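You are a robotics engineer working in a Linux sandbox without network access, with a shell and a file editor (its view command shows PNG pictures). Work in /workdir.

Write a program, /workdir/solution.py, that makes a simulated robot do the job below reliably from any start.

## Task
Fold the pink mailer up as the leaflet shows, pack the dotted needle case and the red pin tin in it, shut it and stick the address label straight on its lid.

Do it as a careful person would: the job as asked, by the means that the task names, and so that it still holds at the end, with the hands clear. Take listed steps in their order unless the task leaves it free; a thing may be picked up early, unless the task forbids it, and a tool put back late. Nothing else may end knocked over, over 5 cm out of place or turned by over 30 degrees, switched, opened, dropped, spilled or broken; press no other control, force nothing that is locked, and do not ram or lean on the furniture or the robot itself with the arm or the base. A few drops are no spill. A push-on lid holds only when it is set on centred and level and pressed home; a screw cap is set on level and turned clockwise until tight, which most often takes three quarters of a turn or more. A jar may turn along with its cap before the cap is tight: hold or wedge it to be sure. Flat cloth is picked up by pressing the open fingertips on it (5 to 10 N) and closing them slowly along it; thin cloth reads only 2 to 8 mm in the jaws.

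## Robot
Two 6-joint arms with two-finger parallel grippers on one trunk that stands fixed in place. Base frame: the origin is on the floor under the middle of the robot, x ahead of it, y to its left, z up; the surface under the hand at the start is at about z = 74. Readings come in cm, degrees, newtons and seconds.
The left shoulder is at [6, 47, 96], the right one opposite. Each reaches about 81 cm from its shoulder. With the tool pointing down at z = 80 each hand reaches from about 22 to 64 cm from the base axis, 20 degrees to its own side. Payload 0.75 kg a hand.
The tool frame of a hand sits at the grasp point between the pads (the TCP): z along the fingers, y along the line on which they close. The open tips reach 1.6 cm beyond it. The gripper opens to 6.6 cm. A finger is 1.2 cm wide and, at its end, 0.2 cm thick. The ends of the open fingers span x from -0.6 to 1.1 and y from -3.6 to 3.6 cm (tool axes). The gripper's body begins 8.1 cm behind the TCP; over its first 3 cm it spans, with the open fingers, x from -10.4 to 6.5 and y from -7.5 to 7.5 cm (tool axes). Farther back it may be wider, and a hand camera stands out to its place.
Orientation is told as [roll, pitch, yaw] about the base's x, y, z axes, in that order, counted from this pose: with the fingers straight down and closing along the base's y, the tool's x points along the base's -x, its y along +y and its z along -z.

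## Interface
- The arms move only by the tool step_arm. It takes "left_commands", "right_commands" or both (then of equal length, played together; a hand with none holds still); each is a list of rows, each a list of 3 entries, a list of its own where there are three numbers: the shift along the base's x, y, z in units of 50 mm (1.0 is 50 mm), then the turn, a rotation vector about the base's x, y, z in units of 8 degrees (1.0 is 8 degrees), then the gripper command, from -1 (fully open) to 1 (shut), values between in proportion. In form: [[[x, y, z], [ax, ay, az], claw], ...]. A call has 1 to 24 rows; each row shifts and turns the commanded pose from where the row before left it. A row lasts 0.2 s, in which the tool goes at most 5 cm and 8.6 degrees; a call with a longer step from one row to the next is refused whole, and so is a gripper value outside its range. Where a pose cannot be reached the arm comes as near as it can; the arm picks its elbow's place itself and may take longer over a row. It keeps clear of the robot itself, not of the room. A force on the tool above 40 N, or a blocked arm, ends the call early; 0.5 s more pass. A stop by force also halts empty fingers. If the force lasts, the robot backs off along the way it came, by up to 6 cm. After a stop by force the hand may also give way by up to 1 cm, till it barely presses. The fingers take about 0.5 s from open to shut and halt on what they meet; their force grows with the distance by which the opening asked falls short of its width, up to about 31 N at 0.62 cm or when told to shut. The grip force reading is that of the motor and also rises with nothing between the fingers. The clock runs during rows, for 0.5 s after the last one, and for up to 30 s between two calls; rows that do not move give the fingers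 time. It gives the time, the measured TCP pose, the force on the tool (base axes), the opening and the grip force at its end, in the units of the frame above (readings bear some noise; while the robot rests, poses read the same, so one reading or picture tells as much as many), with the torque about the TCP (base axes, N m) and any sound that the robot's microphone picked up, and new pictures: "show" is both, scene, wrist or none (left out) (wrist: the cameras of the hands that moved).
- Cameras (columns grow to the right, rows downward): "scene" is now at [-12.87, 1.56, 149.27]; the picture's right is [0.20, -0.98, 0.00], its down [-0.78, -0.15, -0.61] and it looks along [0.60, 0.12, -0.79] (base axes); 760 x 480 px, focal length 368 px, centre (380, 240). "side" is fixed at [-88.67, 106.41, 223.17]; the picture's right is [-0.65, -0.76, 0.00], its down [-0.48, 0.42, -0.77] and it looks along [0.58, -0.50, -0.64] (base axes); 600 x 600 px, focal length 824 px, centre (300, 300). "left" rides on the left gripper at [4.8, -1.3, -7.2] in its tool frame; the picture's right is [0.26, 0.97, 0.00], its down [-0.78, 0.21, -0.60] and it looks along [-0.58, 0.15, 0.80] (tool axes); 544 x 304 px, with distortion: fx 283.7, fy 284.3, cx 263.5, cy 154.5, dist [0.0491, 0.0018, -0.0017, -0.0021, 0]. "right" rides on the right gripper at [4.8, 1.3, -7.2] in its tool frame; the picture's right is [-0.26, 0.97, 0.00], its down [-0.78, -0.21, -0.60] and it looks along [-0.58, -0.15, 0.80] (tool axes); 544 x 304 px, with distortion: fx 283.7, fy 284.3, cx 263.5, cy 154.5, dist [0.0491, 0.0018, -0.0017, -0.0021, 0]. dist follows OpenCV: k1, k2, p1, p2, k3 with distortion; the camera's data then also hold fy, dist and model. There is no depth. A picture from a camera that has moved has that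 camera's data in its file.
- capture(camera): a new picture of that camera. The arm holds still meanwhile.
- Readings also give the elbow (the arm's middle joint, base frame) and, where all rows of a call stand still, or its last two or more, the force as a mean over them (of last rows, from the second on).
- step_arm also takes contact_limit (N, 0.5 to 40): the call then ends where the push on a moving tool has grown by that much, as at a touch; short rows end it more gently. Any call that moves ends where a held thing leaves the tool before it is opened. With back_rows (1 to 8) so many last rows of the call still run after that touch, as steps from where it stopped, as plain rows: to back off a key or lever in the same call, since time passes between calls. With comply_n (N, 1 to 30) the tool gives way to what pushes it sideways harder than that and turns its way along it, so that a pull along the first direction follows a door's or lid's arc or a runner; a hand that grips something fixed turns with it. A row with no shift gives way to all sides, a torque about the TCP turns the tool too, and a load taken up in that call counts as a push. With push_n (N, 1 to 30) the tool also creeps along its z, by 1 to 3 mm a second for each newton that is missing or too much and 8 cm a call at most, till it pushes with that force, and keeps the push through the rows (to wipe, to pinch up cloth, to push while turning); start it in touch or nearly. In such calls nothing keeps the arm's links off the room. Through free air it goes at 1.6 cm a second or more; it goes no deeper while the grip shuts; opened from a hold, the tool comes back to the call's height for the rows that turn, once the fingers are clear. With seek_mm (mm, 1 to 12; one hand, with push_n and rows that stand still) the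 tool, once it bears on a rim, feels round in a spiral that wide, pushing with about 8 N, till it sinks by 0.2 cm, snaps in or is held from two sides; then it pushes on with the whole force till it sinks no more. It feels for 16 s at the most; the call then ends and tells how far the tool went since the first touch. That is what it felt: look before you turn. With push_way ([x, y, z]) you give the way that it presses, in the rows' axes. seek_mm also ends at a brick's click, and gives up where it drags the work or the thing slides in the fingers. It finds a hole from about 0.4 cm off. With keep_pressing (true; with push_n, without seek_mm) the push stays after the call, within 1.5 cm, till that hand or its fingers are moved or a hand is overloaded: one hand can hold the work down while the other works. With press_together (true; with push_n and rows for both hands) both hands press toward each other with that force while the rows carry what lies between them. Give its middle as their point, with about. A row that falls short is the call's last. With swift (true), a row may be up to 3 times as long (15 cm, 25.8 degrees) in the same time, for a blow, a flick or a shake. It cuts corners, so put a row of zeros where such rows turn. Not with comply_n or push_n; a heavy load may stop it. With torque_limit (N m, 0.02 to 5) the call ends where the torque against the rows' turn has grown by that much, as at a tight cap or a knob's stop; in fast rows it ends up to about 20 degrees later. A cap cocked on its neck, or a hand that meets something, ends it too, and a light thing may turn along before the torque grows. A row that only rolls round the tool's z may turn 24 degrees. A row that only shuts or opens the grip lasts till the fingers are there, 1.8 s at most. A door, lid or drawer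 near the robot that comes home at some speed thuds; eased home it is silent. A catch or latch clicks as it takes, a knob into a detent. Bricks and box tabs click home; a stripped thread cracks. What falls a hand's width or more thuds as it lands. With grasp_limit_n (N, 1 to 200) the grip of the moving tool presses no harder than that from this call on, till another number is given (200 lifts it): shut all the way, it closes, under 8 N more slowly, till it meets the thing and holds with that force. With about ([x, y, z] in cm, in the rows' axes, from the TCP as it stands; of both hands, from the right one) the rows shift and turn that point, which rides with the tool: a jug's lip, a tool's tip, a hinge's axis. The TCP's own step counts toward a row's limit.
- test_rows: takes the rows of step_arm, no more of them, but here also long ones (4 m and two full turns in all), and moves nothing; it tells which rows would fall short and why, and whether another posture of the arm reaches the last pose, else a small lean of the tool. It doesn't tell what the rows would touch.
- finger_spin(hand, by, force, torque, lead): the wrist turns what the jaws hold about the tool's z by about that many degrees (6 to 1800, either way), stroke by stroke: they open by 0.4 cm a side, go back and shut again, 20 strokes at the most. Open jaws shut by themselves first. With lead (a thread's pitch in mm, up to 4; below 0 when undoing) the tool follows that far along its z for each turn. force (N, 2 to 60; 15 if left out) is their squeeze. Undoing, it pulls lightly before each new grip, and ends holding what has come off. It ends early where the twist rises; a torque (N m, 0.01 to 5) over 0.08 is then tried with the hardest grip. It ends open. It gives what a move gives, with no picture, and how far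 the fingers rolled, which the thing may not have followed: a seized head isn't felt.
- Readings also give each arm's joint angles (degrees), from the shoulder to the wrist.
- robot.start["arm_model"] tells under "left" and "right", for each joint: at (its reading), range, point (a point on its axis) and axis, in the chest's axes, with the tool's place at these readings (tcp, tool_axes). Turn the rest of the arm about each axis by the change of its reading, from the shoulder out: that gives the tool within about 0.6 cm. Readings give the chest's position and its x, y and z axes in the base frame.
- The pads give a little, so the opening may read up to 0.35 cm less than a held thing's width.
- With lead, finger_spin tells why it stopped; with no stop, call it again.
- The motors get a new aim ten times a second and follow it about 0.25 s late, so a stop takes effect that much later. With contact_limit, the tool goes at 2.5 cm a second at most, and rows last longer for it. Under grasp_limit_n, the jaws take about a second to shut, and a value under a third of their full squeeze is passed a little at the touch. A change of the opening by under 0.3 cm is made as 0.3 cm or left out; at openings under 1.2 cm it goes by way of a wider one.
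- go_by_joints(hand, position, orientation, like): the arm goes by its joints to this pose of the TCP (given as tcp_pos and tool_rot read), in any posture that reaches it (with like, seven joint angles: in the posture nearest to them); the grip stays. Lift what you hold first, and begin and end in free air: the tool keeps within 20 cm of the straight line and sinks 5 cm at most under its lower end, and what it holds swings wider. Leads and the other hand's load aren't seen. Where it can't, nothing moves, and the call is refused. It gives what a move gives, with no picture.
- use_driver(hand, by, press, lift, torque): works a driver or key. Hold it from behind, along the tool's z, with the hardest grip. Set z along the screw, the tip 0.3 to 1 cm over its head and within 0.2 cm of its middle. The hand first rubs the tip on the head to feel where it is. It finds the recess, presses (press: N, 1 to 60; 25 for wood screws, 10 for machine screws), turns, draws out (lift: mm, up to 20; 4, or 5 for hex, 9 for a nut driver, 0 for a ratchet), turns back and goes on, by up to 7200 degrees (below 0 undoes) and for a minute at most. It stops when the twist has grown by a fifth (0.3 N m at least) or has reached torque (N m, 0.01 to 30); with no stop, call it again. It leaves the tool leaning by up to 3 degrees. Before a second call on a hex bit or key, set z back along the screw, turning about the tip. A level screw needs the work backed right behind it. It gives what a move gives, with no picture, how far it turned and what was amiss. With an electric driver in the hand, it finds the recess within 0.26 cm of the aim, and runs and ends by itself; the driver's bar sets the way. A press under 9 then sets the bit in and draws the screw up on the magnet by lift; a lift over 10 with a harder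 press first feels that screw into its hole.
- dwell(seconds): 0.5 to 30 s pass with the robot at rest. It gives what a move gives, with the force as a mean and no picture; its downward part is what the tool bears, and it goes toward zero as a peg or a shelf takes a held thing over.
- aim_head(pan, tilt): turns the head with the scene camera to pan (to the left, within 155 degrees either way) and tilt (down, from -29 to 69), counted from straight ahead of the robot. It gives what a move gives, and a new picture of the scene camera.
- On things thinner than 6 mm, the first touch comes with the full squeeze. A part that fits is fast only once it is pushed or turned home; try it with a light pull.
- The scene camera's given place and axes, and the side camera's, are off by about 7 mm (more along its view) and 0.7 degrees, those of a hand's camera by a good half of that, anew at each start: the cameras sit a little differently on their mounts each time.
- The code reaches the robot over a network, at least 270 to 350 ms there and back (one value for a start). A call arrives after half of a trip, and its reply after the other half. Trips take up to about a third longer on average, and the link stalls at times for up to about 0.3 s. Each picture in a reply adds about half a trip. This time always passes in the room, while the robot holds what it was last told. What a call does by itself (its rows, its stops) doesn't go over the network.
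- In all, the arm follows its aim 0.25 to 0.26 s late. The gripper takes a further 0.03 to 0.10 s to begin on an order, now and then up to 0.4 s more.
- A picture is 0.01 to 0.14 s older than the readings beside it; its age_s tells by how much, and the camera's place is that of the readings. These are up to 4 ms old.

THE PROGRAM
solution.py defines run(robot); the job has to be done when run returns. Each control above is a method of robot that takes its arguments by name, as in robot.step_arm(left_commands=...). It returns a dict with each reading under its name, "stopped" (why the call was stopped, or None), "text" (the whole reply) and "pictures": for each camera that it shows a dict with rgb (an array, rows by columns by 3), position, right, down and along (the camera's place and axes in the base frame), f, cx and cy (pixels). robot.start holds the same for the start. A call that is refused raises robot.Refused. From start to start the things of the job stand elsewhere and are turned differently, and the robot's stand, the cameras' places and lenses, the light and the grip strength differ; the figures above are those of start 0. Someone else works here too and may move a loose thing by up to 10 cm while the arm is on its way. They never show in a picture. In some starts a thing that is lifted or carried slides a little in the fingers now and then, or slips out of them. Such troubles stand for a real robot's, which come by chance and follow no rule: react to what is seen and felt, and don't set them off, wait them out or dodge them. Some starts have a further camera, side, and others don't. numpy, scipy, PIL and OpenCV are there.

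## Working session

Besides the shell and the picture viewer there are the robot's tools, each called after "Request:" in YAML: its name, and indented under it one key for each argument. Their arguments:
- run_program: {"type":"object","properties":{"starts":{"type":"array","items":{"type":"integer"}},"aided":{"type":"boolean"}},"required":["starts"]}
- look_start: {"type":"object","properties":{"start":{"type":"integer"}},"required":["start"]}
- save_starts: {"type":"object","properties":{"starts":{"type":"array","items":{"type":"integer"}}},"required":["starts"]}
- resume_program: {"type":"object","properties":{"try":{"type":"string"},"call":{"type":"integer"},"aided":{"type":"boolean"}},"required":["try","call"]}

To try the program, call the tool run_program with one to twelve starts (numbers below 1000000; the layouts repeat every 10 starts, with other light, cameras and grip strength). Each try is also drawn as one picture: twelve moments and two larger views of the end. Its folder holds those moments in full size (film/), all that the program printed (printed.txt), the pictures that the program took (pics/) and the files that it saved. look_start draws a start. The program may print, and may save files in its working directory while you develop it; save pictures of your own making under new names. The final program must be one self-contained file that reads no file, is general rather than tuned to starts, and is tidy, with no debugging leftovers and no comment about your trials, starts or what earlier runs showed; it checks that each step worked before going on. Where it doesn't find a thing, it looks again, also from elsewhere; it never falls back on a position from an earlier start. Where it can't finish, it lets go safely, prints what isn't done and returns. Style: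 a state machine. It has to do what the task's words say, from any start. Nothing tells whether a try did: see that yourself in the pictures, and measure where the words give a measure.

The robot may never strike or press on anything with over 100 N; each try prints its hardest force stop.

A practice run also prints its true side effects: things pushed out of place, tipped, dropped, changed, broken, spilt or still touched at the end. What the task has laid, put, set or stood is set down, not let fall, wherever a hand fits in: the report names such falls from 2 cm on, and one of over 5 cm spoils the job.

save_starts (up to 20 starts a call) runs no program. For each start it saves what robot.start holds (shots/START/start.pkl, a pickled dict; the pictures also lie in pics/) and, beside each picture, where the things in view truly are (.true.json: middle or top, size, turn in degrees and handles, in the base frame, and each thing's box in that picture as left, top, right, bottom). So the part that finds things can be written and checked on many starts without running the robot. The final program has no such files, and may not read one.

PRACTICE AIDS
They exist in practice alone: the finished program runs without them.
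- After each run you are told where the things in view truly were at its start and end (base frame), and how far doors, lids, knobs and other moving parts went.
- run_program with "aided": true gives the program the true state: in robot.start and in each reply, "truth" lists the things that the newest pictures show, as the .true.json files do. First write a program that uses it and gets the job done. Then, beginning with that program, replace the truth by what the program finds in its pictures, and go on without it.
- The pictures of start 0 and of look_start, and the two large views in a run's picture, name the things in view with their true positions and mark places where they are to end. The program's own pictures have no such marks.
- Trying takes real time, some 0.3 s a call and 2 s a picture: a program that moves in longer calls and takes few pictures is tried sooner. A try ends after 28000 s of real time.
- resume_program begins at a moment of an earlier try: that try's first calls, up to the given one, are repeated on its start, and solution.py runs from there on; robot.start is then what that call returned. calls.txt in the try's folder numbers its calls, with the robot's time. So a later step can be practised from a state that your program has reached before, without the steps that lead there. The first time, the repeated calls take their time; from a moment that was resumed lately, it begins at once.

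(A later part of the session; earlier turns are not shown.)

View /workdir/runs/067_start83/film.png

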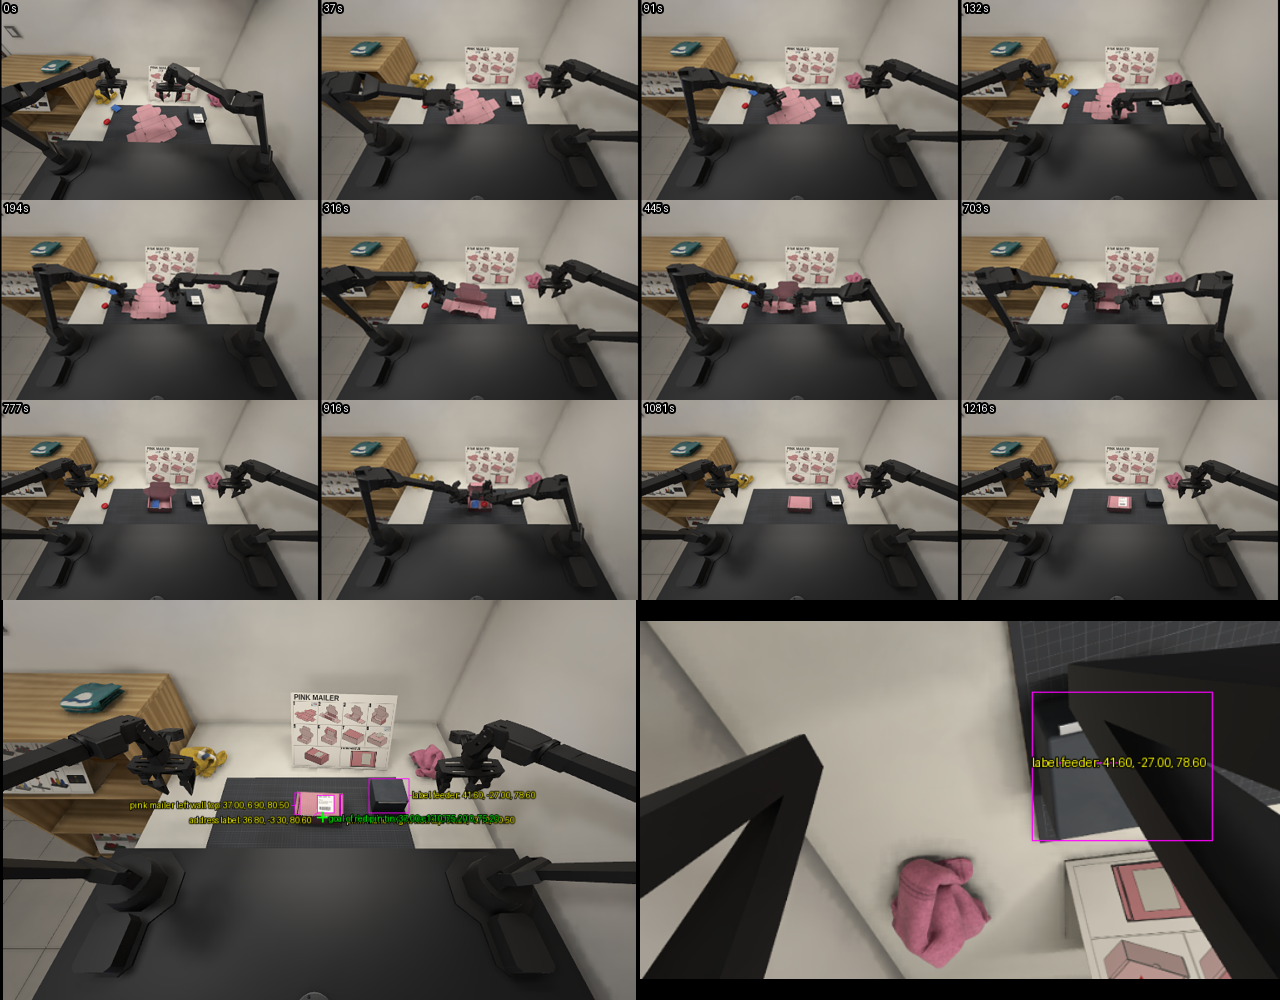

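```bash
cd /workdir && cat dev/job.py && grep -n "def " dev/pack.py
```

```text
# ------------------------------------------------------- the state machine

MIDDLE = vec(35.5, -1.5)                # where both arms reach all round the mailer
EAR_HOLD = ("back ear", -1)


class Job(Packer):
    """Each state does one step, measures the outcome, and tells if it worked."""

    def __init__(self, robot):
        super().__init__(robot)
        self.visits = dict.fromkeys(STATES, 0)
        self.board = None               # the middle of the board, which the flat mailer shows
        self.home = None                # where the mailer is to stand, (place, yaw)
        self.leeway = (3.5, 11)         # how far from there it may get, in cm and degrees
        self.carrying = False           # the left hand holds a thing
        self.has_label = False          # the right hand holds the label
        self.heard = {}                 # side: the count of clicks before it was first rolled over

    def note_things(self):
        view = self.view("scene")
        self.things = [thing for thing in (spot(name, view, self.level) for name in BERTHS) if thing]

    def get_bearings(self):
        if not self.survey(180):
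            return False
        self.note_things()
        self.blocks = self.blocks[:1]
        label = spot("label", self.view("scene"), self.level + FEEDER) or self.find("label")
        if label is None:
            return False
        self.blocks.append((label.place + (-1.5, -6, -12), label.place + (10.5, 6, 0)))
        self.report("things", label.place, [thing.place for thing in self.things])
        if not self.calibrate():
            return False
        self.board = self.box.at(0, 7.35)
        return True

    def station(self):
        """A pose on the board for the flat mailer, with room for the hands that sweep low beside it."""
        def cost(place):
            flat = Mailer(place, SQUARE, np.zeros(len(CREASES)))
            swept = np.array([flat.at(u, v) for u, v in ((-19, 14), (-22, 10), (-24, 6), (-23, 2), (-21, -2))])
            return (0.03 * abs(place[1] - 2) + crowding(flat.edges()[0], self.blocks, self.things)
                    + 0.2 * crowding(swept, self.blocks, self.things))

        x, least = max(MIDDLE[0], self.board[0] - 10), self.blocks[1][1][1] + 26
        return min((vec(x, y, self.box.place[2]) for y in least + np.arange(0, 12, 0.5)), key=cost), SQUARE

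    def at_home(self, shift, twist):
        place, yaw = self.home
        off = (self.box.place - place)[:2]
        return np.linalg.norm(off) < shift and off[0] > -0.6 * shift and abs(wrap(self.box.yaw - yaw)) < twist

    def slide_home(self, share=1.0):
        """Slides the mailer, its front wall standing, to its place if it has used up this share of its leeway."""
        for _ in range(2):
            if not self.at_home(*np.multiply(share, self.leeway)):
                self.drag_by_front(self.route(*self.home))
                self.look({"front": (None, 5)})
        return self.at_home(*self.leeway)

    def raised(self, name):
        return self.box.angle[name] + (self.box.angle["rim", name[1]] if name[0] == "inner" else 0) > 11

    def handle(self, stops):
        """The flap by which to drag the flat mailer, the left back ear if that will do, and the hands that lift and take it."""
        options = []
        for arm, name in ((self.left, EAR_HOLD), (self.left, ("inner", -1)), (self.right, ("inner", 1)),
                          (self.right, ("inner", -1)), (self.left, ("inner", 1)), (self.left, "front"), (self.right, "front")):
            aside = self.free_spot(name)
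            lifts = {hand: 5 if self.raised(name) else self.lift_plan(hand, name, aside)[0] for hand in (arm, self.other(arm))}
            lifter, take = max(lifts, key=lifts.get), self.take_plan(arm, name, aside, stops)[0]
            options.append((lifts[lifter] + 2 * take - (name == "front"), name, aside, lifter, arm))
            if options[-1][0] > (7.3 if name == EAR_HOLD else 8.5) or self.at_home(2.5, 8):
                break
        return max(options, key=lambda option: option[0])[1:]

    def place_mailer(self):
        self.home = self.station()
        if self.box.angle[EAR_HOLD] > 25 and self.at_home(2.5, 8):
            return True
        name, aside, lifter, arm = self.handle(self.route(*self.home))
        self.report("place", self.home, lifter.name, arm.name, name)
        if not self.raised(name):
            self.travel({self.other(lifter): self.rest_pose(self.other(lifter))})
            if not self.lift_edge(lifter, name, aside):
                self.look()
                return False
        self.travel({self.other(arm): self.rest_pose(self.other(arm))})
        _, R, stops = self.take_plan(arm, name, aside, self.route(*self.home))
        taken = self.take_flap(arm, name, aside, R)
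        if taken and stops:
            # A side flap straightens out before it pulls the mailer along.
            out, (place, yaw) = outward(self.box, name), stops[-1]
            slack = np.clip((place - self.box.place) @ out, 0, 2.5) * out * (name[0] == "inner")
            self.drag(arm, stops[:-1] + [(place + slack, yaw)])
            self.belief.state[POSE[:3]] -= slack
        self.grip(arm, jaws(4.5))
        self.leave(arm)
        self.look({name: (22, 8), ("outer", name[1]): (8, 6)} if name[0] == "inner" else {name: (43, 8)}, shift=1.5, twist=5)
        return self.box.angle[EAR_HOLD] > 25 and self.at_home(2.5, 8)

    def lift_flaps(self):
        flaps = ((self.right, "front"), (self.right, ("inner", 1)), (self.left, ("inner", -1)))
        self.survey_pose()
        self.note_things()
        for arm, name in flaps:
            if not self.raised(name):
                if not self.lift_edge(arm, name, self.free_spot(name)):
                    break
                if name != "front":
                    self.travel({arm: self.look_pose(-arm.side)})
        self.look()
        return all(self.raised(name) for _, name in flaps) and self.at_home(*self.leeway)

    def fold_front(self):
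        self.bend_front(152)
        self.look({"front": (88, 5), ("front ear", 1): (-26, 8), ("front ear", -1): (-26, 8)})
        return self.box.angle["front"] > 70

    def fold_back(self):
        self.bend_back(153)
        self.look({"back": (88, 8), EAR_HOLD: (-10, 10), ("back ear", 1): (-20, 8), "lid": (-3, 6), "front": (None, 5)},
                  {"back": (None, 12), EAR_HOLD: (None, 10)}, shift=1.5, twist=6)
        return self.box.angle["back"] > 70

    def fold_ears(self, s):
        ears = [ear for ear in (("back ear", s), ("front ear", s)) if self.box.angle[ear] < 60]
        self.bend_ears(s, ears)
        self.look({"back": (None, 4), "front": (None, 4), ("wing", s): (0, 4)})
        self.belief.expect({ear: (-15, 10) for ear in ears if not self.shown(ear)})
        return all(self.box.angle[ear] > 60 for ear in ears)

    def square_walls(self):
        for wall in ("back", "front"):
            if self.box.angle[wall] < 85:
                self.square_wall(wall, -1)
        self.look()
        return min(self.box.angle["back"], self.box.angle["front"]) > 76

    def stand_side(self, s):
        flap = ("inner", s)
        if self.raised(flap) or self.lift_edge(self.hand(s), flap, self.free_spot(flap)):
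            self.raise_side(s)
            self.look({("outer", s): (42, 6), ("rim", s): (4, 3), flap: (18, 6)}, {("outer", s): (None, 10), flap: (None, 8)})
        else:
            self.look()
        return self.box.angle["outer", s] > 30

    def crease_rim(self, s):
        self.heard.setdefault(s, self.clicks)
        self.press_rim(s)
        self.look({("outer", s): (52, 6), ("rim", s): (48, 6), ("inner", s): (36, 14)}, {("outer", s): (48, 10)})
        return self.box.angle["rim", s] + self.box.angle["inner", s] > 55

    def side_shut(self, s):
        """Looks whether a side wall stands doubled, or has sprung open again."""
        creases = ("outer", s), ("rim", s), ("inner", s)
        walls = {"back": (None, 4), "front": (None, 4)}
        shut = {**walls, **dict(zip(creases, ((90, 2), (79, 2), (101, 2)))), ("back ear", s): (90, 2), ("front ear", s): (90, 2)}
        curled = {**walls, **dict(zip(creases, ((52, 8), (40, 10), (64, 10))))}
        self.look(*((shut,) if self.clicks > self.heard[s] else (curled, shut)), shift=1.5, twist=5)
        return min(self.box.angle[name] for name in creases) > 70

    def fold_side(self, s):
        for _ in range(2):
            self.roll_side(s)
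            if self.side_shut(s):
                return True
        return False

    def latch_side(self, s):
        self.press_rim(s)
        return self.side_shut(s) and self.clicks > self.heard[s]

    def centre_box(self):
        self.home, self.leeway = (vec(max(MIDDLE[0], self.board[0] - 12), MIDDLE[1], self.box.place[2]), SQUARE), (2.4, 7)
        return self.slide_home()

    def outside(self, name):
        """The thing of this name if it is seen outside the box."""
        thing = self.find(name)
        return thing if thing and (np.abs(self.box.local(thing.place)[:2]) > (HALF_U, HALF_V + 1)).any() else None

    def pack(self, name):
        arm, thing = self.left, self.outside(name)
        if thing is None:
            self.look()
            return self.lies_inside(arm, name)
        if not self.pick(arm, thing):
            self.let_go(arm, GAPE, 9)
            return False
        self.carrying = True
        self.stow(arm, name)
        self.carrying = False
        packed = self.lies_inside(arm, name) or self.outside(name) is None
        self.look()
        return packed

    def fold_wing(self, s):
        if self.box.angle["wing", s] < 55:
            if self.hold_side(-s):
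                self.bend_wing(s, 130)
            self.let_go(self.hand(-s))
            self.look({"lid": (None, 6)})
        return self.box.angle["wing", s] > 55

    def tuck_ready(self):
        return self.box.angle["tuck"] > 48 and self.box.angle["lid"] < 28

    def fold_tuck(self):
        if not self.tuck_ready():
            self.approach({self.left: self.hold_rim(-1)}, {self.left: SHUT}, 6)
            self.press(self.left, 24)
            held = self.bend_tuck(1, 122)
            self.leave(self.left)
            self.look({"lid": (None, 8)}, {"lid": (15, 12)}, shift=1.5, twist=6)
            if not held:
                # The tuck stands above the hands' view, so the head has to tell its angle.
                self.note(self.robot.aim_head(pan=0, tilt=52))
                self.belief.expect({"tuck": (None, 30)})
                self.belief.observe([self.view("scene")], reach=12)
        return self.tuck_ready()

    def square_wing(self, s):
        held = self.hold_side(-s)
        if held:
            self.squeeze_wing(s, 162)
        self.let_go(self.hand(-s))
        self.look({"lid": (None, 8)}, shift=1.5, twist=5)
        return held and self.box.angle["wing", s] > 86

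    def shut_box(self):
        pressed = self.shut_lid(1)
        shut, ajar = {"lid": (88, 5), "tuck": (92, 2)}, {"lid": (52, 8), "tuck": (43, 10)}
        self.look(*((shut, ajar) if pressed else ({"lid": (20, 12)}, ajar)), shift=1.5, twist=5)
        return self.box.angle["lid"] > 80

    def fetch_label(self):
        if not self.has_label:
            label = self.find("label")
            self.has_label = label is not None and self.take_label(self.right, label)
        return self.has_label

    def stick_label(self):
        laid = self.lay_label(self.right, self.left)
        self.has_label = False
        return laid

    def finish_label(self):
        label = self.smooth_label(self.left, self.right)
        self.look()
        return (label is not None and abs((label.yaw - self.box.yaw) % 180 - 90) < 8
                and self.box.angle["lid"] > 80)

    def get_clear(self):
        """Sets down what the left hand carries, lets go of the mailer and draws both hands up."""
        if self.carrying and self.left.width > 4:
            self.set_aside(self.left)
        self.carrying = False
        for arm in self.arms:
            grip = SHUT if self.has_label and arm is self.right else jaws(arm.width + 1.5)
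            tip, R = arm.pose()
            rise = max(self.level + 12 - tip[2], 0)
            away = tip + min(rise, 6) * unit(Z - 3 * R[:, 2])
            if clearance(hull(away, R), self.blocks) < 2:
                away = tip + min(rise, 6) * Z
            self.insist(arm, Way(push=np.zeros(3)), Way(grip=grip, rows=3), Way(away), Way(vec(*away[:2], tip[2] + rise)),
                        Way(vec(away[0], away[1] + 5 * arm.side, tip[2] + rise)))

    def work(self, state="get bearings"):
        """Goes through the states; gives the one that could not be done, or None."""
        stopped = False
        while state:
            step, arguments, onward, back, tries = STATES[state]
            self.visits[state] += 1
            if self.visits[state] > tries:
                break
            if self.visits[state] > 1:
                print(f"Once more: {state}.")
            self.report("##", state)
            try:
                if stopped:
                    self.get_clear()
                    if self.board is not None and not self.has_label:
                        self.look({name: (None, 8) for name in CREASES}, shift=2, twist=6)
                if self.box.angle["front"] > 70 and self.box.angle["lid"] < 28:
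                    self.slide_home(0.65 if stopped else 1)
                stopped = False
                state = onward if step(self, *arguments) else back or state
            except (Stopped, self.robot.Refused) as stop:
                print(f"Interrupted: {stop}")
                self.report("STOP", stop)
                stopped, state = True, back or state
            except Lost:
                break
            self.checkpoint(state, stopped)
        return state

    def retire(self):
        """Ends with both hands open, high up and to the sides."""
        self.has_label = False
        for _ in range(3):
            try:
                self.get_clear()
                self.travel({arm: self.rest_pose(arm) for arm in self.arms}, OPEN)
                return
            except (Stopped, self.robot.Refused):
                continue


# state: (step, its arguments, the next state, the state after a failure if not the same, tries)
STATES = {
    "get bearings": (Job.get_bearings, (), "place the mailer", None, 3),
    "place the mailer": (Job.place_mailer, (), "lift the flaps", None, 16),
    "lift the flaps": (Job.lift_flaps, (), "fold the front wall", "place the mailer", 9),
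    "fold the front wall": (Job.fold_front, (), "fold the back wall", "lift the flaps", 3),
    "fold the back wall": (Job.fold_back, (), "fold the left ears", None, 3),
    "fold the left ears": (Job.fold_ears, (-1,), "fold the right ears", None, 5),
    "fold the right ears": (Job.fold_ears, (1,), "square the walls", None, 5),
    "square the walls": (Job.square_walls, (), "raise the left side", None, 3),
    "raise the left side": (Job.stand_side, (-1,), "crease the left rim", None, 4),
    "crease the left rim": (Job.crease_rim, (-1,), "fold the left side", None, 5),
    "fold the left side": (Job.fold_side, (-1,), "latch the left side", "crease the left rim", 4),
    "latch the left side": (Job.latch_side, (-1,), "raise the right side", "fold the left side", 4),
    "raise the right side": (Job.stand_side, (1,), "crease the right rim", None, 4),
    "crease the right rim": (Job.crease_rim, (1,), "fold the right side", None, 5),
    "fold the right side": (Job.fold_side, (1,), "latch the right side", "crease the right rim", 4),
    "latch the right side": (Job.latch_side, (1,), "centre the box", "fold the right side", 4),
    "centre the box": (Job.centre_box, (), "pack the needle case", None, 5),
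    "pack the needle case": (Job.pack, ("needle case",), "pack the pin tin", None, 6),
    "pack the pin tin": (Job.pack, ("pin tin",), "fold the left wing", None, 6),
    "fold the left wing": (Job.fold_wing, (-1,), "fold the right wing", None, 3),
    "fold the right wing": (Job.fold_wing, (1,), "fold the tuck", None, 3),
    "fold the tuck": (Job.fold_tuck, (), "square the right wing", None, 7),
    "square the right wing": (Job.square_wing, (1,), "square the left wing", None, 7),
    "square the left wing": (Job.square_wing, (-1,), "shut the lid", None, 7),
    "shut the lid": (Job.shut_box, (), "fetch the label", "fold the tuck", 4),
    "fetch the label": (Job.fetch_label, (), "stick the label on", None, 4),
    "stick the label on": (Job.stick_label, (), "smooth the label", "fetch the label", 3),
    "smooth the label": (Job.finish_label, (), None, None, 2),
}


def run(robot):
    job = Job(robot)
    stuck = job.work()
    job.retire()
    if stuck:
        names = list(STATES)
        print("Not done: " + ", ".join(names[names.index(stuck):]) + ".")
    else:
        print("The mailer is folded, packed, shut and labelled.")
8:def tell(seen):
13:    def find(self, name):
33:    def inspect(self, arm, thing, R, distance=9):
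44:    def packing_stance(self):
47:    def grasp_stance(self, arm, thing):
63:    def pick(self, arm, thing):
87:    def stow(self, arm, name):
112:    def set_aside(self, arm):
120:    def lies_inside(self, arm, name):
134:    def label_stance(along, rise):
138:    def take_label(self, arm, label):
153:    def held_label(self, arm, view):
161:    def label_place(self):
165:    def lay_label(self, arm, helper):
198:    def smooth_label(self, arm, holder):
```

```bash
cd /workdir && sed -n 1,45p dev/pack.py && sed -n 128,240p dev/pack.py && ls runs/067_start83/pics | grep png | tail -24 | tr '\n' ' ' && sed -n 345,392p runs/067_start83/calls.txt | tr '\n' ';'
```

```text
# ------------------------------------------------------- packing, labelling

BERTHS = {"needle case": (-2.9, 0.4), "pin tin": (3.4, 0.3)}    # where the things lie in the box, (u, v)
LABEL_U, LABEL_V, BITE = 2.3, 15.55, 1.6                        # the label's place on the lid; how much of it is pinched


def tell(seen):
    return seen and (seen.place, round(seen.yaw, 1), round(seen.misfit, 2), round(seen.whole, 2))


class Packer(Closer):
    def find(self, name):
        """Looks for a loose thing with the head, the hands drawn aside in various ways, then with a hand."""
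        level = self.level + FEEDER * (name == "label")
        arm = self.right if name == "label" else self.left
        for aside, pan in ((vec(0, 0, 0), 0), (vec(-2, 9, 8), 15), (vec(-1, -24, 9), 15)):
            poses = {hand: self.rest_pose(hand) for hand in self.arms}
            poses[arm] = poses[arm][0] + aside * (1, arm.side, 1), poses[arm][1]
            self.travel(poses, OPEN, grasp_limit_n=200)
            self.note(self.robot.aim_head(pan=pan * arm.side, tilt=52))
            seen = spot(name, self.view("scene"), level)
            self.report("  find", name, tell(seen))
            if seen:
                return seen
        for x, y in ((34, 24), (50, 24), (34, 38), (50, 38)):
            self.travel({arm: (vec(x, y * arm.side, 100), leaning(Z, -X))}, show="wrist")
            seen = spot(name, self.view(arm.name), level, 0.3)
            if seen:
                return seen
        return None

    def inspect(self, arm, thing, R, distance=9):
        """Looks at a thing from close by, following it if it has been moved; None if it is not seen."""
        for _ in range(3):
            self.travel({arm: (gaze(arm, thing.place + Z, R, distance), R)}, OPEN, show="wrist", grasp_limit_n=200)
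            seen = spot(thing.name, self.view(arm.name), thing.place[2], 0.3, thing.place)
            self.report("  inspect", thing.name, tell(seen))
            if seen is None or np.linalg.norm(seen.place - thing.place) < 2.5:
                return seen
            thing = seen
        return None

    def packing_stance(self):
        return leaning(Z - 0.2 * self.box.v, self.box.v)
            if seen:
                break
        self.go(arm, Way(box.at(-19, -1.5, 11)))
        return seen is not None

    @staticmethod
    def label_stance(along, rise):
        """Tool axes for fingers that point along a label, dipping by this angle, one above the other."""
        return aim(along * cos(rise) - Z * sin(rise), np.cross(along, Z))

    def take_label(self, arm, label):
        """Pinches the end of the label that stands over the feeder's edge, and peels it off."""
        label = self.inspect(arm, label, self.label_stance(label.along, 78), 8)
        if label is None or abs(label.yaw) > 45:
            return False
        along, R = label.along, self.label_stance(label.along, 30)
        tip = label.place - (3.75 - BITE) * along + 0.3 * Z
        self.go(arm, Way(tip + 6 * Z, self.label_stance(along, 42)), Way(rows=2), swing=3)
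        self.go(arm, Way(tip - 1.8 * along + 3.5 * Z, grip=jaws(3.6)), Way(tip - 1.8 * along + 0.5 * Z, rows=3), Way())
        self.go(arm, Way(tip - 1.0 * along, self.label_stance(along, 38), rows=2), Way(tip, R, rows=4), Way(),
                Way(grip=jaws(1.5), rows=2), Way(grip=SHUT, rows=5))
        self.report("  pinched", arm.width, arm.force)
        self.go(arm, *[Way(tip + up * Z + on * along, rows=5) for up, on in ((1.5, 0.2), (3.5, 0.8), (6, 1.5))])
        return True

    def held_label(self, arm, view):
        """The middle of the far edge of the label in the jaws and the way in which it points, or None."""
        tip, R = arm.pose()
        axes = turn(-4 * R[:, 0]) @ np.column_stack([R[:, 2], -R[:, 0], -R[:, 1]])
        seen = spot("label", view.within(tip, axes), 0, 0.3, (3.75 - BITE) * X, 3)
        self.report("  in hand", tell(seen))
        return seen and (tip + axes @ (seen.place + 3.75 * seen.along), axes @ seen.along)

    def label_place(self):
        """Where the middle of the label goes on the shut lid."""
        return self.box.bent({"back": 91.5, "lid": 86.5}).at(LABEL_U, LABEL_V, -SKIN, "lid")

    def lay_label(self, arm, helper):
        """Sets the far edge of the label on the lid, lays it down towards the near edge and lets it go under the other hand."""
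        box, middle = self.box, self.label_place()
        far, R, reach = middle + 3.75 * box.v, self.label_stance(box.v, 30), 7.5 - BITE
        watch = stance(box, -1, 40, 0, 90)
        self.go(arm, *arm.swing_to(far - reach * R[:, 2] + 6 * Z, R), step=2.5)
        self.travel({arm: (far - reach * R[:, 2] + 2 * Z, R),
                     helper: (gaze(helper, middle + 2 * Z, watch, 10), watch)}, show="wrist")
        held = self.held_label(arm, self.view(helper.name))
        if held is None:
            return False
        edge, way = held
        twist = turn(Z * np.degrees(np.arctan2(way @ box.u, way @ box.v)))
        chord, R = twist @ (arm.tip - edge), twist @ arm.pose()[1]
        self.report("  chord", box.local(edge), chord @ box.R, rotvec(twist))
        slope = np.degrees(np.arctan2(chord[2], -chord @ box.v))
        ways = [Way(far + chord + 0.8 * Z, R, rows=3), Way(far + chord, rows=4)]
        for k in np.linspace(0, 1, 5)[1:]:
            ways.append(Way(far + (1 - 0.01 * k) * turn(k * (slope - 5) * box.u) @ chord, turn(4 * k * box.u) @ R, rows=3))
        self.go(arm, *ways[:2], Way(rows=4), *ways[2:], Way())
        self.report("  laid", box.local(arm.tip), arm.force)
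        press = stance(box, -1, 30, -8, 90)
        self.approach({helper: (middle + 1.8 * box.v + 0.1 * Z, press)}, {helper: SHUT}, 5)
        self.press(helper, 7)
        tip, R = arm.aimed
        self.insist(arm, Way(), Way(tip + 0.35 * Z, grip=jaws(0.9), rows=4), Way(rows=2),
                    Way(tip + 0.8 * Z - 0.6 * box.v, self.label_stance(box.v, 41), rows=3),
                    Way(tip + 1.6 * Z - 1.8 * box.v, self.label_stance(box.v, 48), rows=5),
                    Way(tip + 5 * Z - 2.1 * box.v + 8 * box.u))
        self.report("  let go")
        self.travel({arm: (box.at(15, -2, 14), self.label_stance(X, 90))})
        return True

    def smooth_label(self, arm, holder):
        """Strokes the label down from its far end to its near one while the other hand holds the box."""
        box, middle, R = self.box, self.label_place(), stance(self.box, -1, 22, 0, 90)
        self.approach({holder: (box.at(8.1, 0, 5.8), stance(box, 1, 40, 0, -90))}, {holder: SHUT}, 4)
        self.press(holder, 20)
        for aside in (0, -2, 2):
            start = middle + (aside + 0.4) * box.u + 3.2 * box.v + 0.3 * Z
            self.go(arm, Way(push=np.zeros(3)), Way(arm.aimed[0] * (1, 1, 0) + (middle[2] + 2) * Z, grip=SHUT, rows=2),
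                    Way(start + 1.7 * Z, R, rows=3), Way(start, rows=3))
            self.go(arm, Way(rows=4), Way(start - 8 * box.v, rows=16), Way(), free=False, push_n=4, push_way=[0, 0, -1])
            self.report("  stroked", box.local(arm.tip), arm.force)
        self.leave(arm, holder, back=7)
        self.travel({arm: (gaze(arm, middle, R, 9), R), holder: self.look_pose(1)}, OPEN, show="wrist")
        seen = spot("label", self.view(arm.name), middle[2], 0.3, middle, 4)
        self.report("  label", tell(seen), seen and box.local(seen.place))
        return seen
297_left.png 300_left.png 302_left.png 302_right.png 316_left.png 316_right.png 330_left.png 330_right.png 344_left.png 344_right.png 359_left.png 359_right.png 374_left.png 374_right.png 394_left.png 394_right.png 397_scene.png 398_right.png 404_left.png 404_right.png 420_left.png 420_right.png 422_left.png 422_right.png 345 1085.4 s step_arm;346 1089.5 s step_arm;347 1091.6 s step_arm;348 1095.9 s step_arm;349 1099.8 s step_arm;350 1102.8 s step_arm;351 1106.7 s step_arm;352 1112.9 s step_arm;353 1115.4 s step_arm;354 1116.7 s step_arm;355 1121.2 s step_arm;356 1123.9 s step_arm;357 1127.5 s step_arm;358 1128.8 s step_arm;359 1131.5 s step_arm;360 1136.6 s step_arm;361 1139.2 s step_arm;362 1144.4 s step_arm;363 1147.1 s step_arm;364 1152.2 s step_arm;365 1154.1 s step_arm;366 1156.6 s step_arm;367 1163.1 s step_arm;368 1165.0 s step_arm;369 1169.2 s step_arm;370 1170.4 s step_arm;371 1176.3 s step_arm;372 1179.0 s step_arm;373 1180.1 s step_arm;374 1181.2 s step_arm;375 1182.3 s step_arm;376 1183.4 s step_arm;377 1184.5 s step_arm;378 1185.8 s step_arm;379 1190.1 s step_arm;380 1192.0 s step_arm;381 1193.3 s step_arm;382 1194.4 s step_arm;383 1195.5 s step_arm;384 1196.5 s step_arm;385 1197.6 s step_arm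;386 1198.7 s step_arm;387 1199.7 s step_arm;388 1200.8 s step_arm;389 1203.9 s step_arm;390 1206.8 s step_arm;391 1212.9 s step_arm;392 1216.2 s step_arm;
```

```bash
cd /workdir && cat dev/things.py && cat dev/mont.py
```

```text
# ------------------------------------------------------------ loose things

FEEDER = 7.5                            # height of the label above the board, cm
COMPASS = np.array([(cos(a), sin(a)) for a in range(0, 360, 10)])


def oblong(length, width, z):
    return [(x * length / 2, y * width / 2, z) for x in (-1, 1) for y in (-1, 1)]


# name: (corners about the middle of its underside, length, width)
THINGS = {"needle case": (np.array(oblong(7.9, 5.1, 0.1) + oblong(7.9, 5.1, 0.8) + oblong(7.3, 4.5, 1.45)), 8.0, 5.2),
          "pin tin": (np.array([(*2.5 * way, z) for way in COMPASS for z in (0, 1.6)]), 5.0, 5.0),
          "label": (np.array(oblong(7.5, 4.9, 0) + oblong(7.2, 5.7, 0) + oblong(6.4, 6.0, 0)), 7.5, 6.0)}


def masks(name, view):
    """Where a picture has the colour of this thing, by stricter and laxer measures."""
    r, g, b = cv2.GaussianBlur(np.float32(view.rgb), (0, 0), 0.7).transpose(2, 0, 1)
    if name == "label":
        grey = np.minimum(np.minimum(r, g), b)
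        return [np.uint8((grey > level * np.percentile(grey, 98)) & (r < 1.12 * g + 8)) for level in (0.45, 0.6, 0.72, 0.84)]
    found = ([(b > k * r + 10) & (b > 1.08 * g + 5) for k in (1.2, 1.5)] if name == "needle case" else
             [(r > k * g + 8) & (r > 0.9 * k * b + 8) for k in (1.3, 2.0, 2.6)])
    return [cv2.morphologyEx(np.uint8(mask), cv2.MORPH_CLOSE, np.ones((9, 9) if view.arm else (3, 3))) for mask in found]


def trimmed(outline, mask):
    """An outline without its thin offshoots."""
    size = int(0.085 * np.sqrt(cv2.contourArea(outline))) * 2 + 1
    core = cv2.morphologyEx(cv2.fillPoly(np.zeros_like(mask), [outline], 1), cv2.MORPH_OPEN,
                            cv2.getStructuringElement(cv2.MORPH_ELLIPSE, (size, size)))
    return np.concatenate(cv2.findContours(core, cv2.RETR_EXTERNAL, cv2.CHAIN_APPROX_NONE)[0] or [outline])


def patches(name, view, framed):
    """The outlines of the patches that may be this thing; `framed` ones have something dark round them."""
    grey, coloured = view.rgb.min(2), masks(name, view)
    for mask in coloured:
        outlines, tree = cv2.findContours(mask, cv2.RETR_CCOMP, cv2.CHAIN_APPROX_NONE)
        for k, outline in enumerate(outlines):
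            if tree[0, k, 3] < 0 and cv2.contourArea(outline) > (500 if view.arm else 100):
                if name == "label":
                    outline = trimmed(outline, mask)
                inside = cv2.fillPoly(np.zeros_like(mask), [cv2.convexHull(outline)], 1)
                ring = cv2.dilate(inside, np.ones((9, 9))) > inside
                if name == "label":
                    likely = not framed or np.median(grey[ring]) < 0.55 * np.median(grey[inside > 0])
                else:
                    likely = coloured[-1][inside > 0].mean() > 0.05
                if likely:
                    yield outline[:, 0].astype(float)


class Thing:
    """A loose thing as a picture shows it: the middle of its underside, and the way of its long side."""

    def __init__(self, name, view, outline, level, doubt):
        self.name, (corners, length, width) = name, THINGS[name]
        self.radius = length / 2
        reach = outline @ COMPASS.T
        free = ndimage.minimum_filter(view.clear, 7)[tuple(np.int32(outline[reach.argmax(0)]).T[::-1])] > 0
        middle, sides, yaw = cv2.minAreaRect(np.float32(view.on_plane(outline, level + corners[:, 2].mean())[:, :2]))
        self.whole, self.misfit, self.place, self.yaw = free.mean(), np.inf, vec(*middle, level), yaw
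        if free.sum() < 8 or not 0.5 * width < max(sides) < 1.8 * length:
            return

        def misses(pose):
            pixels = view.project(corners @ turn(Z * pose[3]).T + pose[:3])
            return np.r_[((pixels @ COMPASS.T).max(0) - reach.max(0) - pose[4])[free], (pose[2] - level) / doubt, 2 * pose[4] - 1]

        bounds = [-np.inf] * 4 + [-1], [np.inf] * 4 + [2]
        best = min((least_squares(misses, (*middle, level, yaw + twist, 0.5), loss="soft_l1", bounds=bounds)
                    for twist in (0, 90)), key=lambda fit: fit.cost)
        self.place, self.yaw = best.x[:3], (best.x[3] + 90) % 180 - 90
        self.misfit = np.abs(best.fun).mean() * np.linalg.norm(self.place - view.place) / view.focal[0]

    @property
    def along(self):
        return vec(cos(self.yaw), sin(self.yaw), 0)


def spot(name, view, level, doubt=0.1, near=None, within=14.0):
    """The thing of this name in a picture, standing at about this height, or None."""
    def likely(place):
        return 15 < place[0] < 80 and abs(place[1]) < 60 if near is None else np.linalg.norm(place - near) < within

    found = [Thing(name, view, outline, level, doubt) for outline in patches(name, view, name == "label" and within > 5)]
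    return min((thing for thing in found if thing.misfit < (0.2 if view.arm else 0.45) and likely(thing.place)),
               key=lambda thing: thing.misfit + 0.2 * (1 - thing.whole), default=None)
import sys,glob,os
from PIL import Image, ImageDraw
# usage: mont.py cols gamma [crop=l,t,r,b] [scale=s] files...
cols=int(sys.argv[1]); g=float(sys.argv[2]); crop=None; sc=1; fs=[]
for a in sys.argv[3:]:
    if a.startswith('crop='): crop=tuple(map(int,a[5:].split(',')))
    elif a.startswith('scale='): sc=float(a[6:])
    else: fs.append((a,crop,sc))
ims=[]
for f,crop,sc in fs:
    im=Image.open(f).convert('RGB')
    if crop: im=im.crop(crop)
    if 'left' in f or 'right' in f: im=im.rotate(180)
    im=im.resize((int(im.width*sc),int(im.height*sc)),Image.LANCZOS).point(lambda v:int(255*(v/255)**g))
    ImageDraw.Draw(im).text((2,2),f.replace('runs/','').replace('pics/','').replace('.png',''),fill='yellow'); ims.append(im)
w=max(i.width for i in ims);h=max(i.height for i in ims)
W=Image.new('RGB',(w*cols,h*((len(ims)+cols-1)//cols)))
for i,im in enumerate(ims): W.paste(im,(w*(i%cols),h*(i//cols)))
W.save('tmp/a.png'); print(W.size)
```

```bash
cd /workdir && P=runs/067_start83/pics && python3 dev/mont.py 2 0.8 $P/404_left.png $P/404_right.png $P/420_left.png $P/420_right.png $P/422_left.png $P/422_right.png
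```

```text
(1088, 912)
```

View /workdir/tmp/a.png

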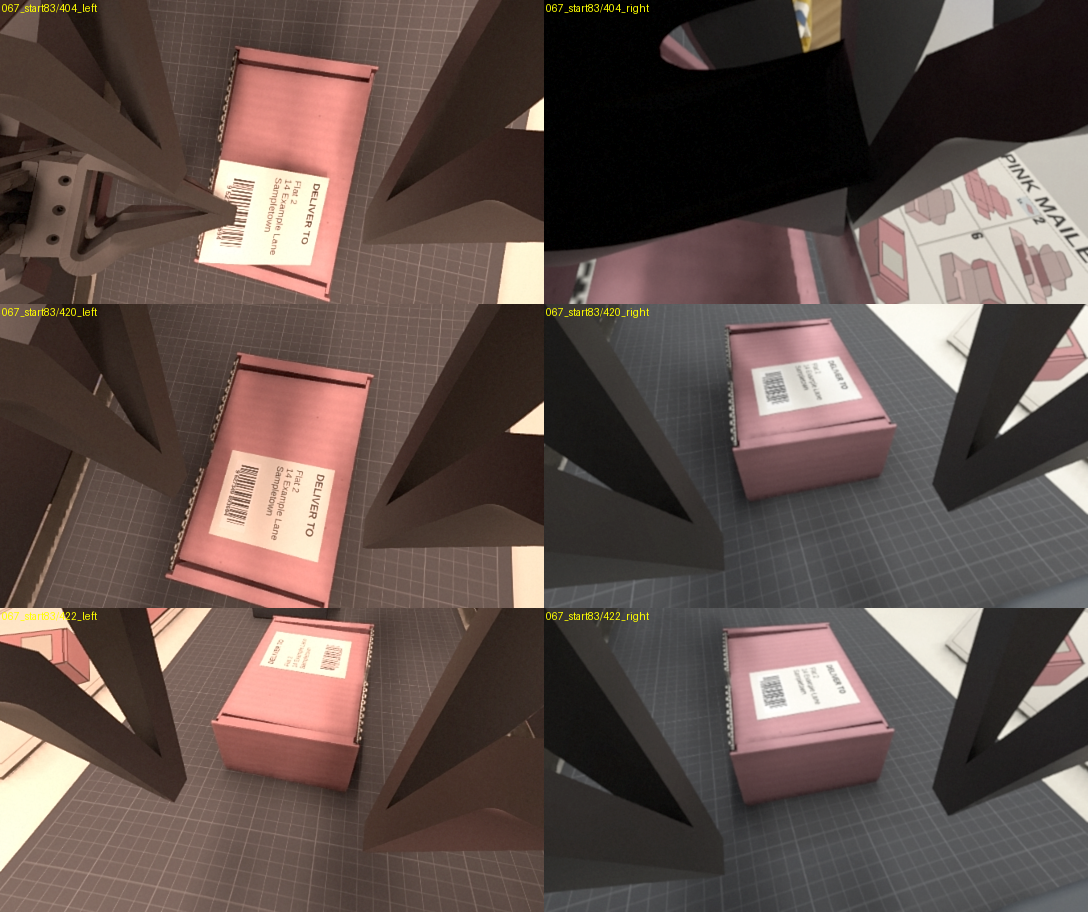

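```bash
cd /workdir && cat > tmp/lab.py <<'E'
import glob,re,numpy as np,cv2
from PIL import Image
for s in range(80,92):
    fs=sorted(glob.glob(f'runs/067_start{s}/pics/*_left.png'))
    out=[]
    for f in fs[-3:]:
        a=cv2.GaussianBlur(np.float32(Image.open(f).convert('RGB')),(0,0),0.7)
        grey=a.min(2); m=grey>0.9*np.percentile(grey,98)
        dark=(a.max(2)<130)&(a.min(2)>25)
        c=np.median(a[m],0); d=np.median(a[dark],0)
        out.append(f"{f[-12:-9]} top {c.round().astype(int)} r/g {c[0]/c[1]:.2f} dark r/g {np.median(a[dark][:,0]/a[dark][:,1]):.2f}")
    print(s,' | '.join(out))
E
python3 tmp/lab.py; sed -n 1,75p runs/067_start87/calls.txt | awk '{printf "%s %s %s;", $1,$2,$4; if (NF>4) print " <<" $0}' | cut -c1-2500; ls runs/067_start87/pics | grep png | head -40 | tr '\n' ' '
```

```text
80 413 top [255 255 254] r/g 1.00 dark r/g 1.06 | 430 top [246 237 220] r/g 1.03 dark r/g 1.07 | 432 top [248 245 229] r/g 1.01 dark r/g 1.04
81 411 top [248 246 235] r/g 1.01 dark r/g 1.02 | 427 top [195 191 181] r/g 1.02 dark r/g 1.03 | 429 top [248 243 229] r/g 1.02 dark r/g 1.00
82 403 top [252 251 246] r/g 1.01 dark r/g 1.01 | 419 top [244 243 240] r/g 1.01 dark r/g 1.00 | 421 top [222 223 222] r/g 0.99 dark r/g 0.99
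83 404 top [255 254 219] r/g 1.00 dark r/g 1.31 | 420 top [255 226 189] r/g 1.13 dark r/g 1.29 | 422 top [255 254 217] r/g 1.00 dark r/g 1.28
84 393 top [247 245 239] r/g 1.01 dark r/g 0.98 | 409 top [230 229 223] r/g 1.00 dark r/g 0.98 | 411 top [215 212 204] r/g 1.01 dark r/g 0.97
85 429 top [242 244 239] r/g 0.99 dark r/g 1.04 | 445 top [224 219 207] r/g 1.02 dark r/g 1.05 | 447 top [221 219 208] r/g 1.01 dark r/g 1.01
86 398 top [254 254 253] r/g 1.00 dark r/g 1.04 | 416 top [236 229 219] r/g 1.03 dark r/g 1.04 | 418 top [244 244 236] r/g 1.00 dark r/g 1.03
87 403 top [245 249 250] r/g 0.98 dark r/g 0.96 | 421 top [198 202 203] r/g 0.98 dark r/g 0.95 | 423 top [235 238 235] r/g 0.99 dark r/g 0.94
88 412 top [225 219 212] r/g 1.03 dark r/g 1.05 | 428 top [215 206 197] r/g 1.04 dark r/g 1.06 | 430 top [242 235 222] r/g 1.03 dark r/g 1.03
89 405 top [248 250 244] r/g 0.99 dark r/g 1.00 | 421 top [207 208 202] r/g 0.99 dark r/g 1.02 | 423 top [234 235 228] r/g 1.00 dark r/g 0.97
90 403 top [255 254 254] r/g 1.00 dark r/g 1.02 | 419 top [253 249 247] r/g 1.01 dark r/g 1.03 | 421 top [254 253 247] r/g 1.00 dark r/g 0.99
91 411 top [244 245 237] r/g 1.00 dark r/g 1.02 | 427 top [211 208 198] r/g 1.02 dark r/g 1.01 | 429 top [213 210 196] r/g 1.02 dark r/g 0.99
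1 2.8 step_arm;2 4.2 aim_head;3 9.2 step_arm;4 13.3 step_arm;5 17.5 step_arm;6 22.2 step_arm;7 27.5 step_arm;8 33.2 step_arm;9 36.1 step_arm;10 38.3 step_arm;11 42.3 step_arm;12 43.9 step_arm;13 45.1 step_arm;14 46.3 step_arm;15 49.5 step_arm;16 55.3 step_arm;17 59.1 step_arm;18 62.3 step_arm;19 64.5 step_arm;20 65.7 step_arm;21 68.7 step_arm;22 74.4 step_arm;23 75.6 step_arm;24 80.1 step_arm;25 81.2 step_arm;26 83.1 step_arm;27 84.5 step_arm;28 88.3 step_arm;29 91.2 step_arm;30 92.4 step_arm;31 94.2 step_arm;32 97.7 step_arm;33 101.9 step_arm;34 103.2 aim_head;35 108.3 step_arm;36 110.5 step_arm;37 114.5 step_arm;38 116.1 step_arm;39 117.3 step_arm;40 119.7 step_arm;41 125.5 step_arm;42 128.7 step_arm;43 131.9 step_arm;44 134.4 step_arm;45 138.3 step_arm;46 140.5 step_arm;47 144.6 step_arm;48 146.2 step_arm;49 147.4 step_arm;50 150.6 step_arm;51 156.4 step_arm;52 159.6 step_arm;53 163.4 step_arm;54 165.8 step_arm;55 169.5 step_arm;56 172.3 step_arm;57 174.6 step_arm;58 178.6 step_arm;59 180.2 step_arm;60 181.9 step_arm;61 184.8 step_arm;62 187.2 step_arm;63 190.9 step_arm;64 196.3 step_arm;65 197.6 aim_head;66 200.9 step_arm;67 203.3 step_arm;68 207.3 step_arm;69 208.9 step_arm;70 210.1 step_arm;71 213.3 step_arm;72 219.1 step_arm;73 222.3 step_arm;74 226.1 step_arm;75 228.5 step_arm;
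000_left.png 000_right.png 000_scene.png 000_side.png 002_scene.png 003_left.png 003_right.png 004_left.png 004_right.png 006_left.png 006_right.png 007_left.png 007_right.png 009_left.png 009_right.png 013_left.png 046_left.png 046_right.png 049_scene.png 050_right.png 064_right.png 078_left.png 087_left.png 087_right.png 090_scene.png 091_left.png 104_left.png 104_right.png 116_left.png 116_right.png 136_left.png 136_right.png 150_left.png 150_right.png 164_left.png 164_right.png 176_left.png 176_right.png 183_left.png 183_right.png 
```

```bash
cd /workdir && cat dev/base.py
```

```text
# --------------------------------------------------------------------- job

class Lost(Exception):
    """The mailer cannot be made out from anywhere."""


def leaning(up, x):
    """Tool axes for a hand that stands along `up` from its fingertips."""
    return aim(-np.asarray(up, float), x)


def gaze(arm, target, R, distance):
    """Where the fingertips go for the hand camera to have the target between them."""
    return target - distance * R @ vec(-0.45, 0.13 * arm.side, 0.88)


class Base(Body):
    def __init__(self, robot):
        super().__init__(robot)
        self.belief = Belief()
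        self.blocks = [(vec(-30, -70, 70), vec(18, 70, 83.3))]
        self.things, self.views = [], []

    @property
    def box(self):
        return self.belief.box

    def adopt(self, belief):
        self.belief = belief
        for arm in self.arms:
            arm.offset = belief.state[JOINT[arm.name]].copy()

    def report(self, *words):
        pass

    def view(self, name):
        """The newest picture of a camera, taken now if the last move gave none."""
        picture = self.reply.get("pictures", {}).get(name)
        if picture is None:
            picture = self.robot.capture(camera=name)["pictures"][name]
        view = View(name, picture, {arm.name: arm for arm in self.arms}.get(name))
        view.correct(self.belief.state)
        return view

    def rest_pose(self, arm):
        return vec(27, 38 * arm.side, 97), leaning(Z, -X)

    def travel(self, poses, grip=None, **options):
        """Takes hands to {arm: (tip, R)} on straight lines and lets them settle."""
        paths = {arm: arm.swing_to(*pose) + [Way(rows=1)] for arm, pose in poses.items()}
        for ways in paths.values():
            ways[0].grip = grip
        self.move(paths, step=4.5, swing=8, **options)

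    @property
    def level(self):
        """The height of the board."""
        return self.box.place[2] - SKIN

    def survey_pose(self, pan=0, tilt=52):
        """Draws the hands aside and turns the head to the board."""
        self.travel({arm: self.rest_pose(arm) for arm in self.arms}, OPEN)
        self.note(self.robot.aim_head(pan=pan, tilt=tilt))

    def survey(self, span):
        """Finds the mailer with the head, turned by up to `span` from how it was taken to lie."""
        for pan, tilt in ((0, 52), (12, 58), (-12, 46)):
            self.survey_pose(pan, tilt)
            share = self.belief.search(self.view("scene"), span)
            self.report("head", round(share, 2), self.belief.state[POSE])
            if share > FITS:
                return True
        return False

    def calibrate(self):
        """Shows the mailer to both hand cameras in several postures, which tells the errors of arms and cameras."""
        place, shares = np.clip(self.box.place, (30, -7, 0), (41, 7, 200)), []
        for lean, x, out in ((vec(0, 0.5, 1), -X, 4), (vec(-0.1, 0.1, 1), Y, 13), (vec(0.1, 0.2, 1), X, 11),
                             (vec(0.35, 0.6, 1), Y, 6), (vec(-0.3, -0.1, 1), -X, 12)):
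            poses = {}
            for arm in self.arms:
                mirror = vec(1, arm.side, 1)
                R = leaning(lean * mirror, x * mirror)
                tip = gaze(arm, place + (2, out * arm.side, 0), R, 14)
                poses[arm] = vec(tip[0], arm.side * max(arm.side * tip[1], 12 + arm.side * place[1]), max(tip[2], 86)), R
            self.travel(poses, show="wrist")
            shares.append([self.belief.observe([self.view(arm.name)], reach=60) for arm in self.arms])
            self.adopt(self.belief)
        self.report("calibrate", np.array(shares).T.ravel())
        return (np.array(shares) > FITS).sum(0).min() >= 3
```

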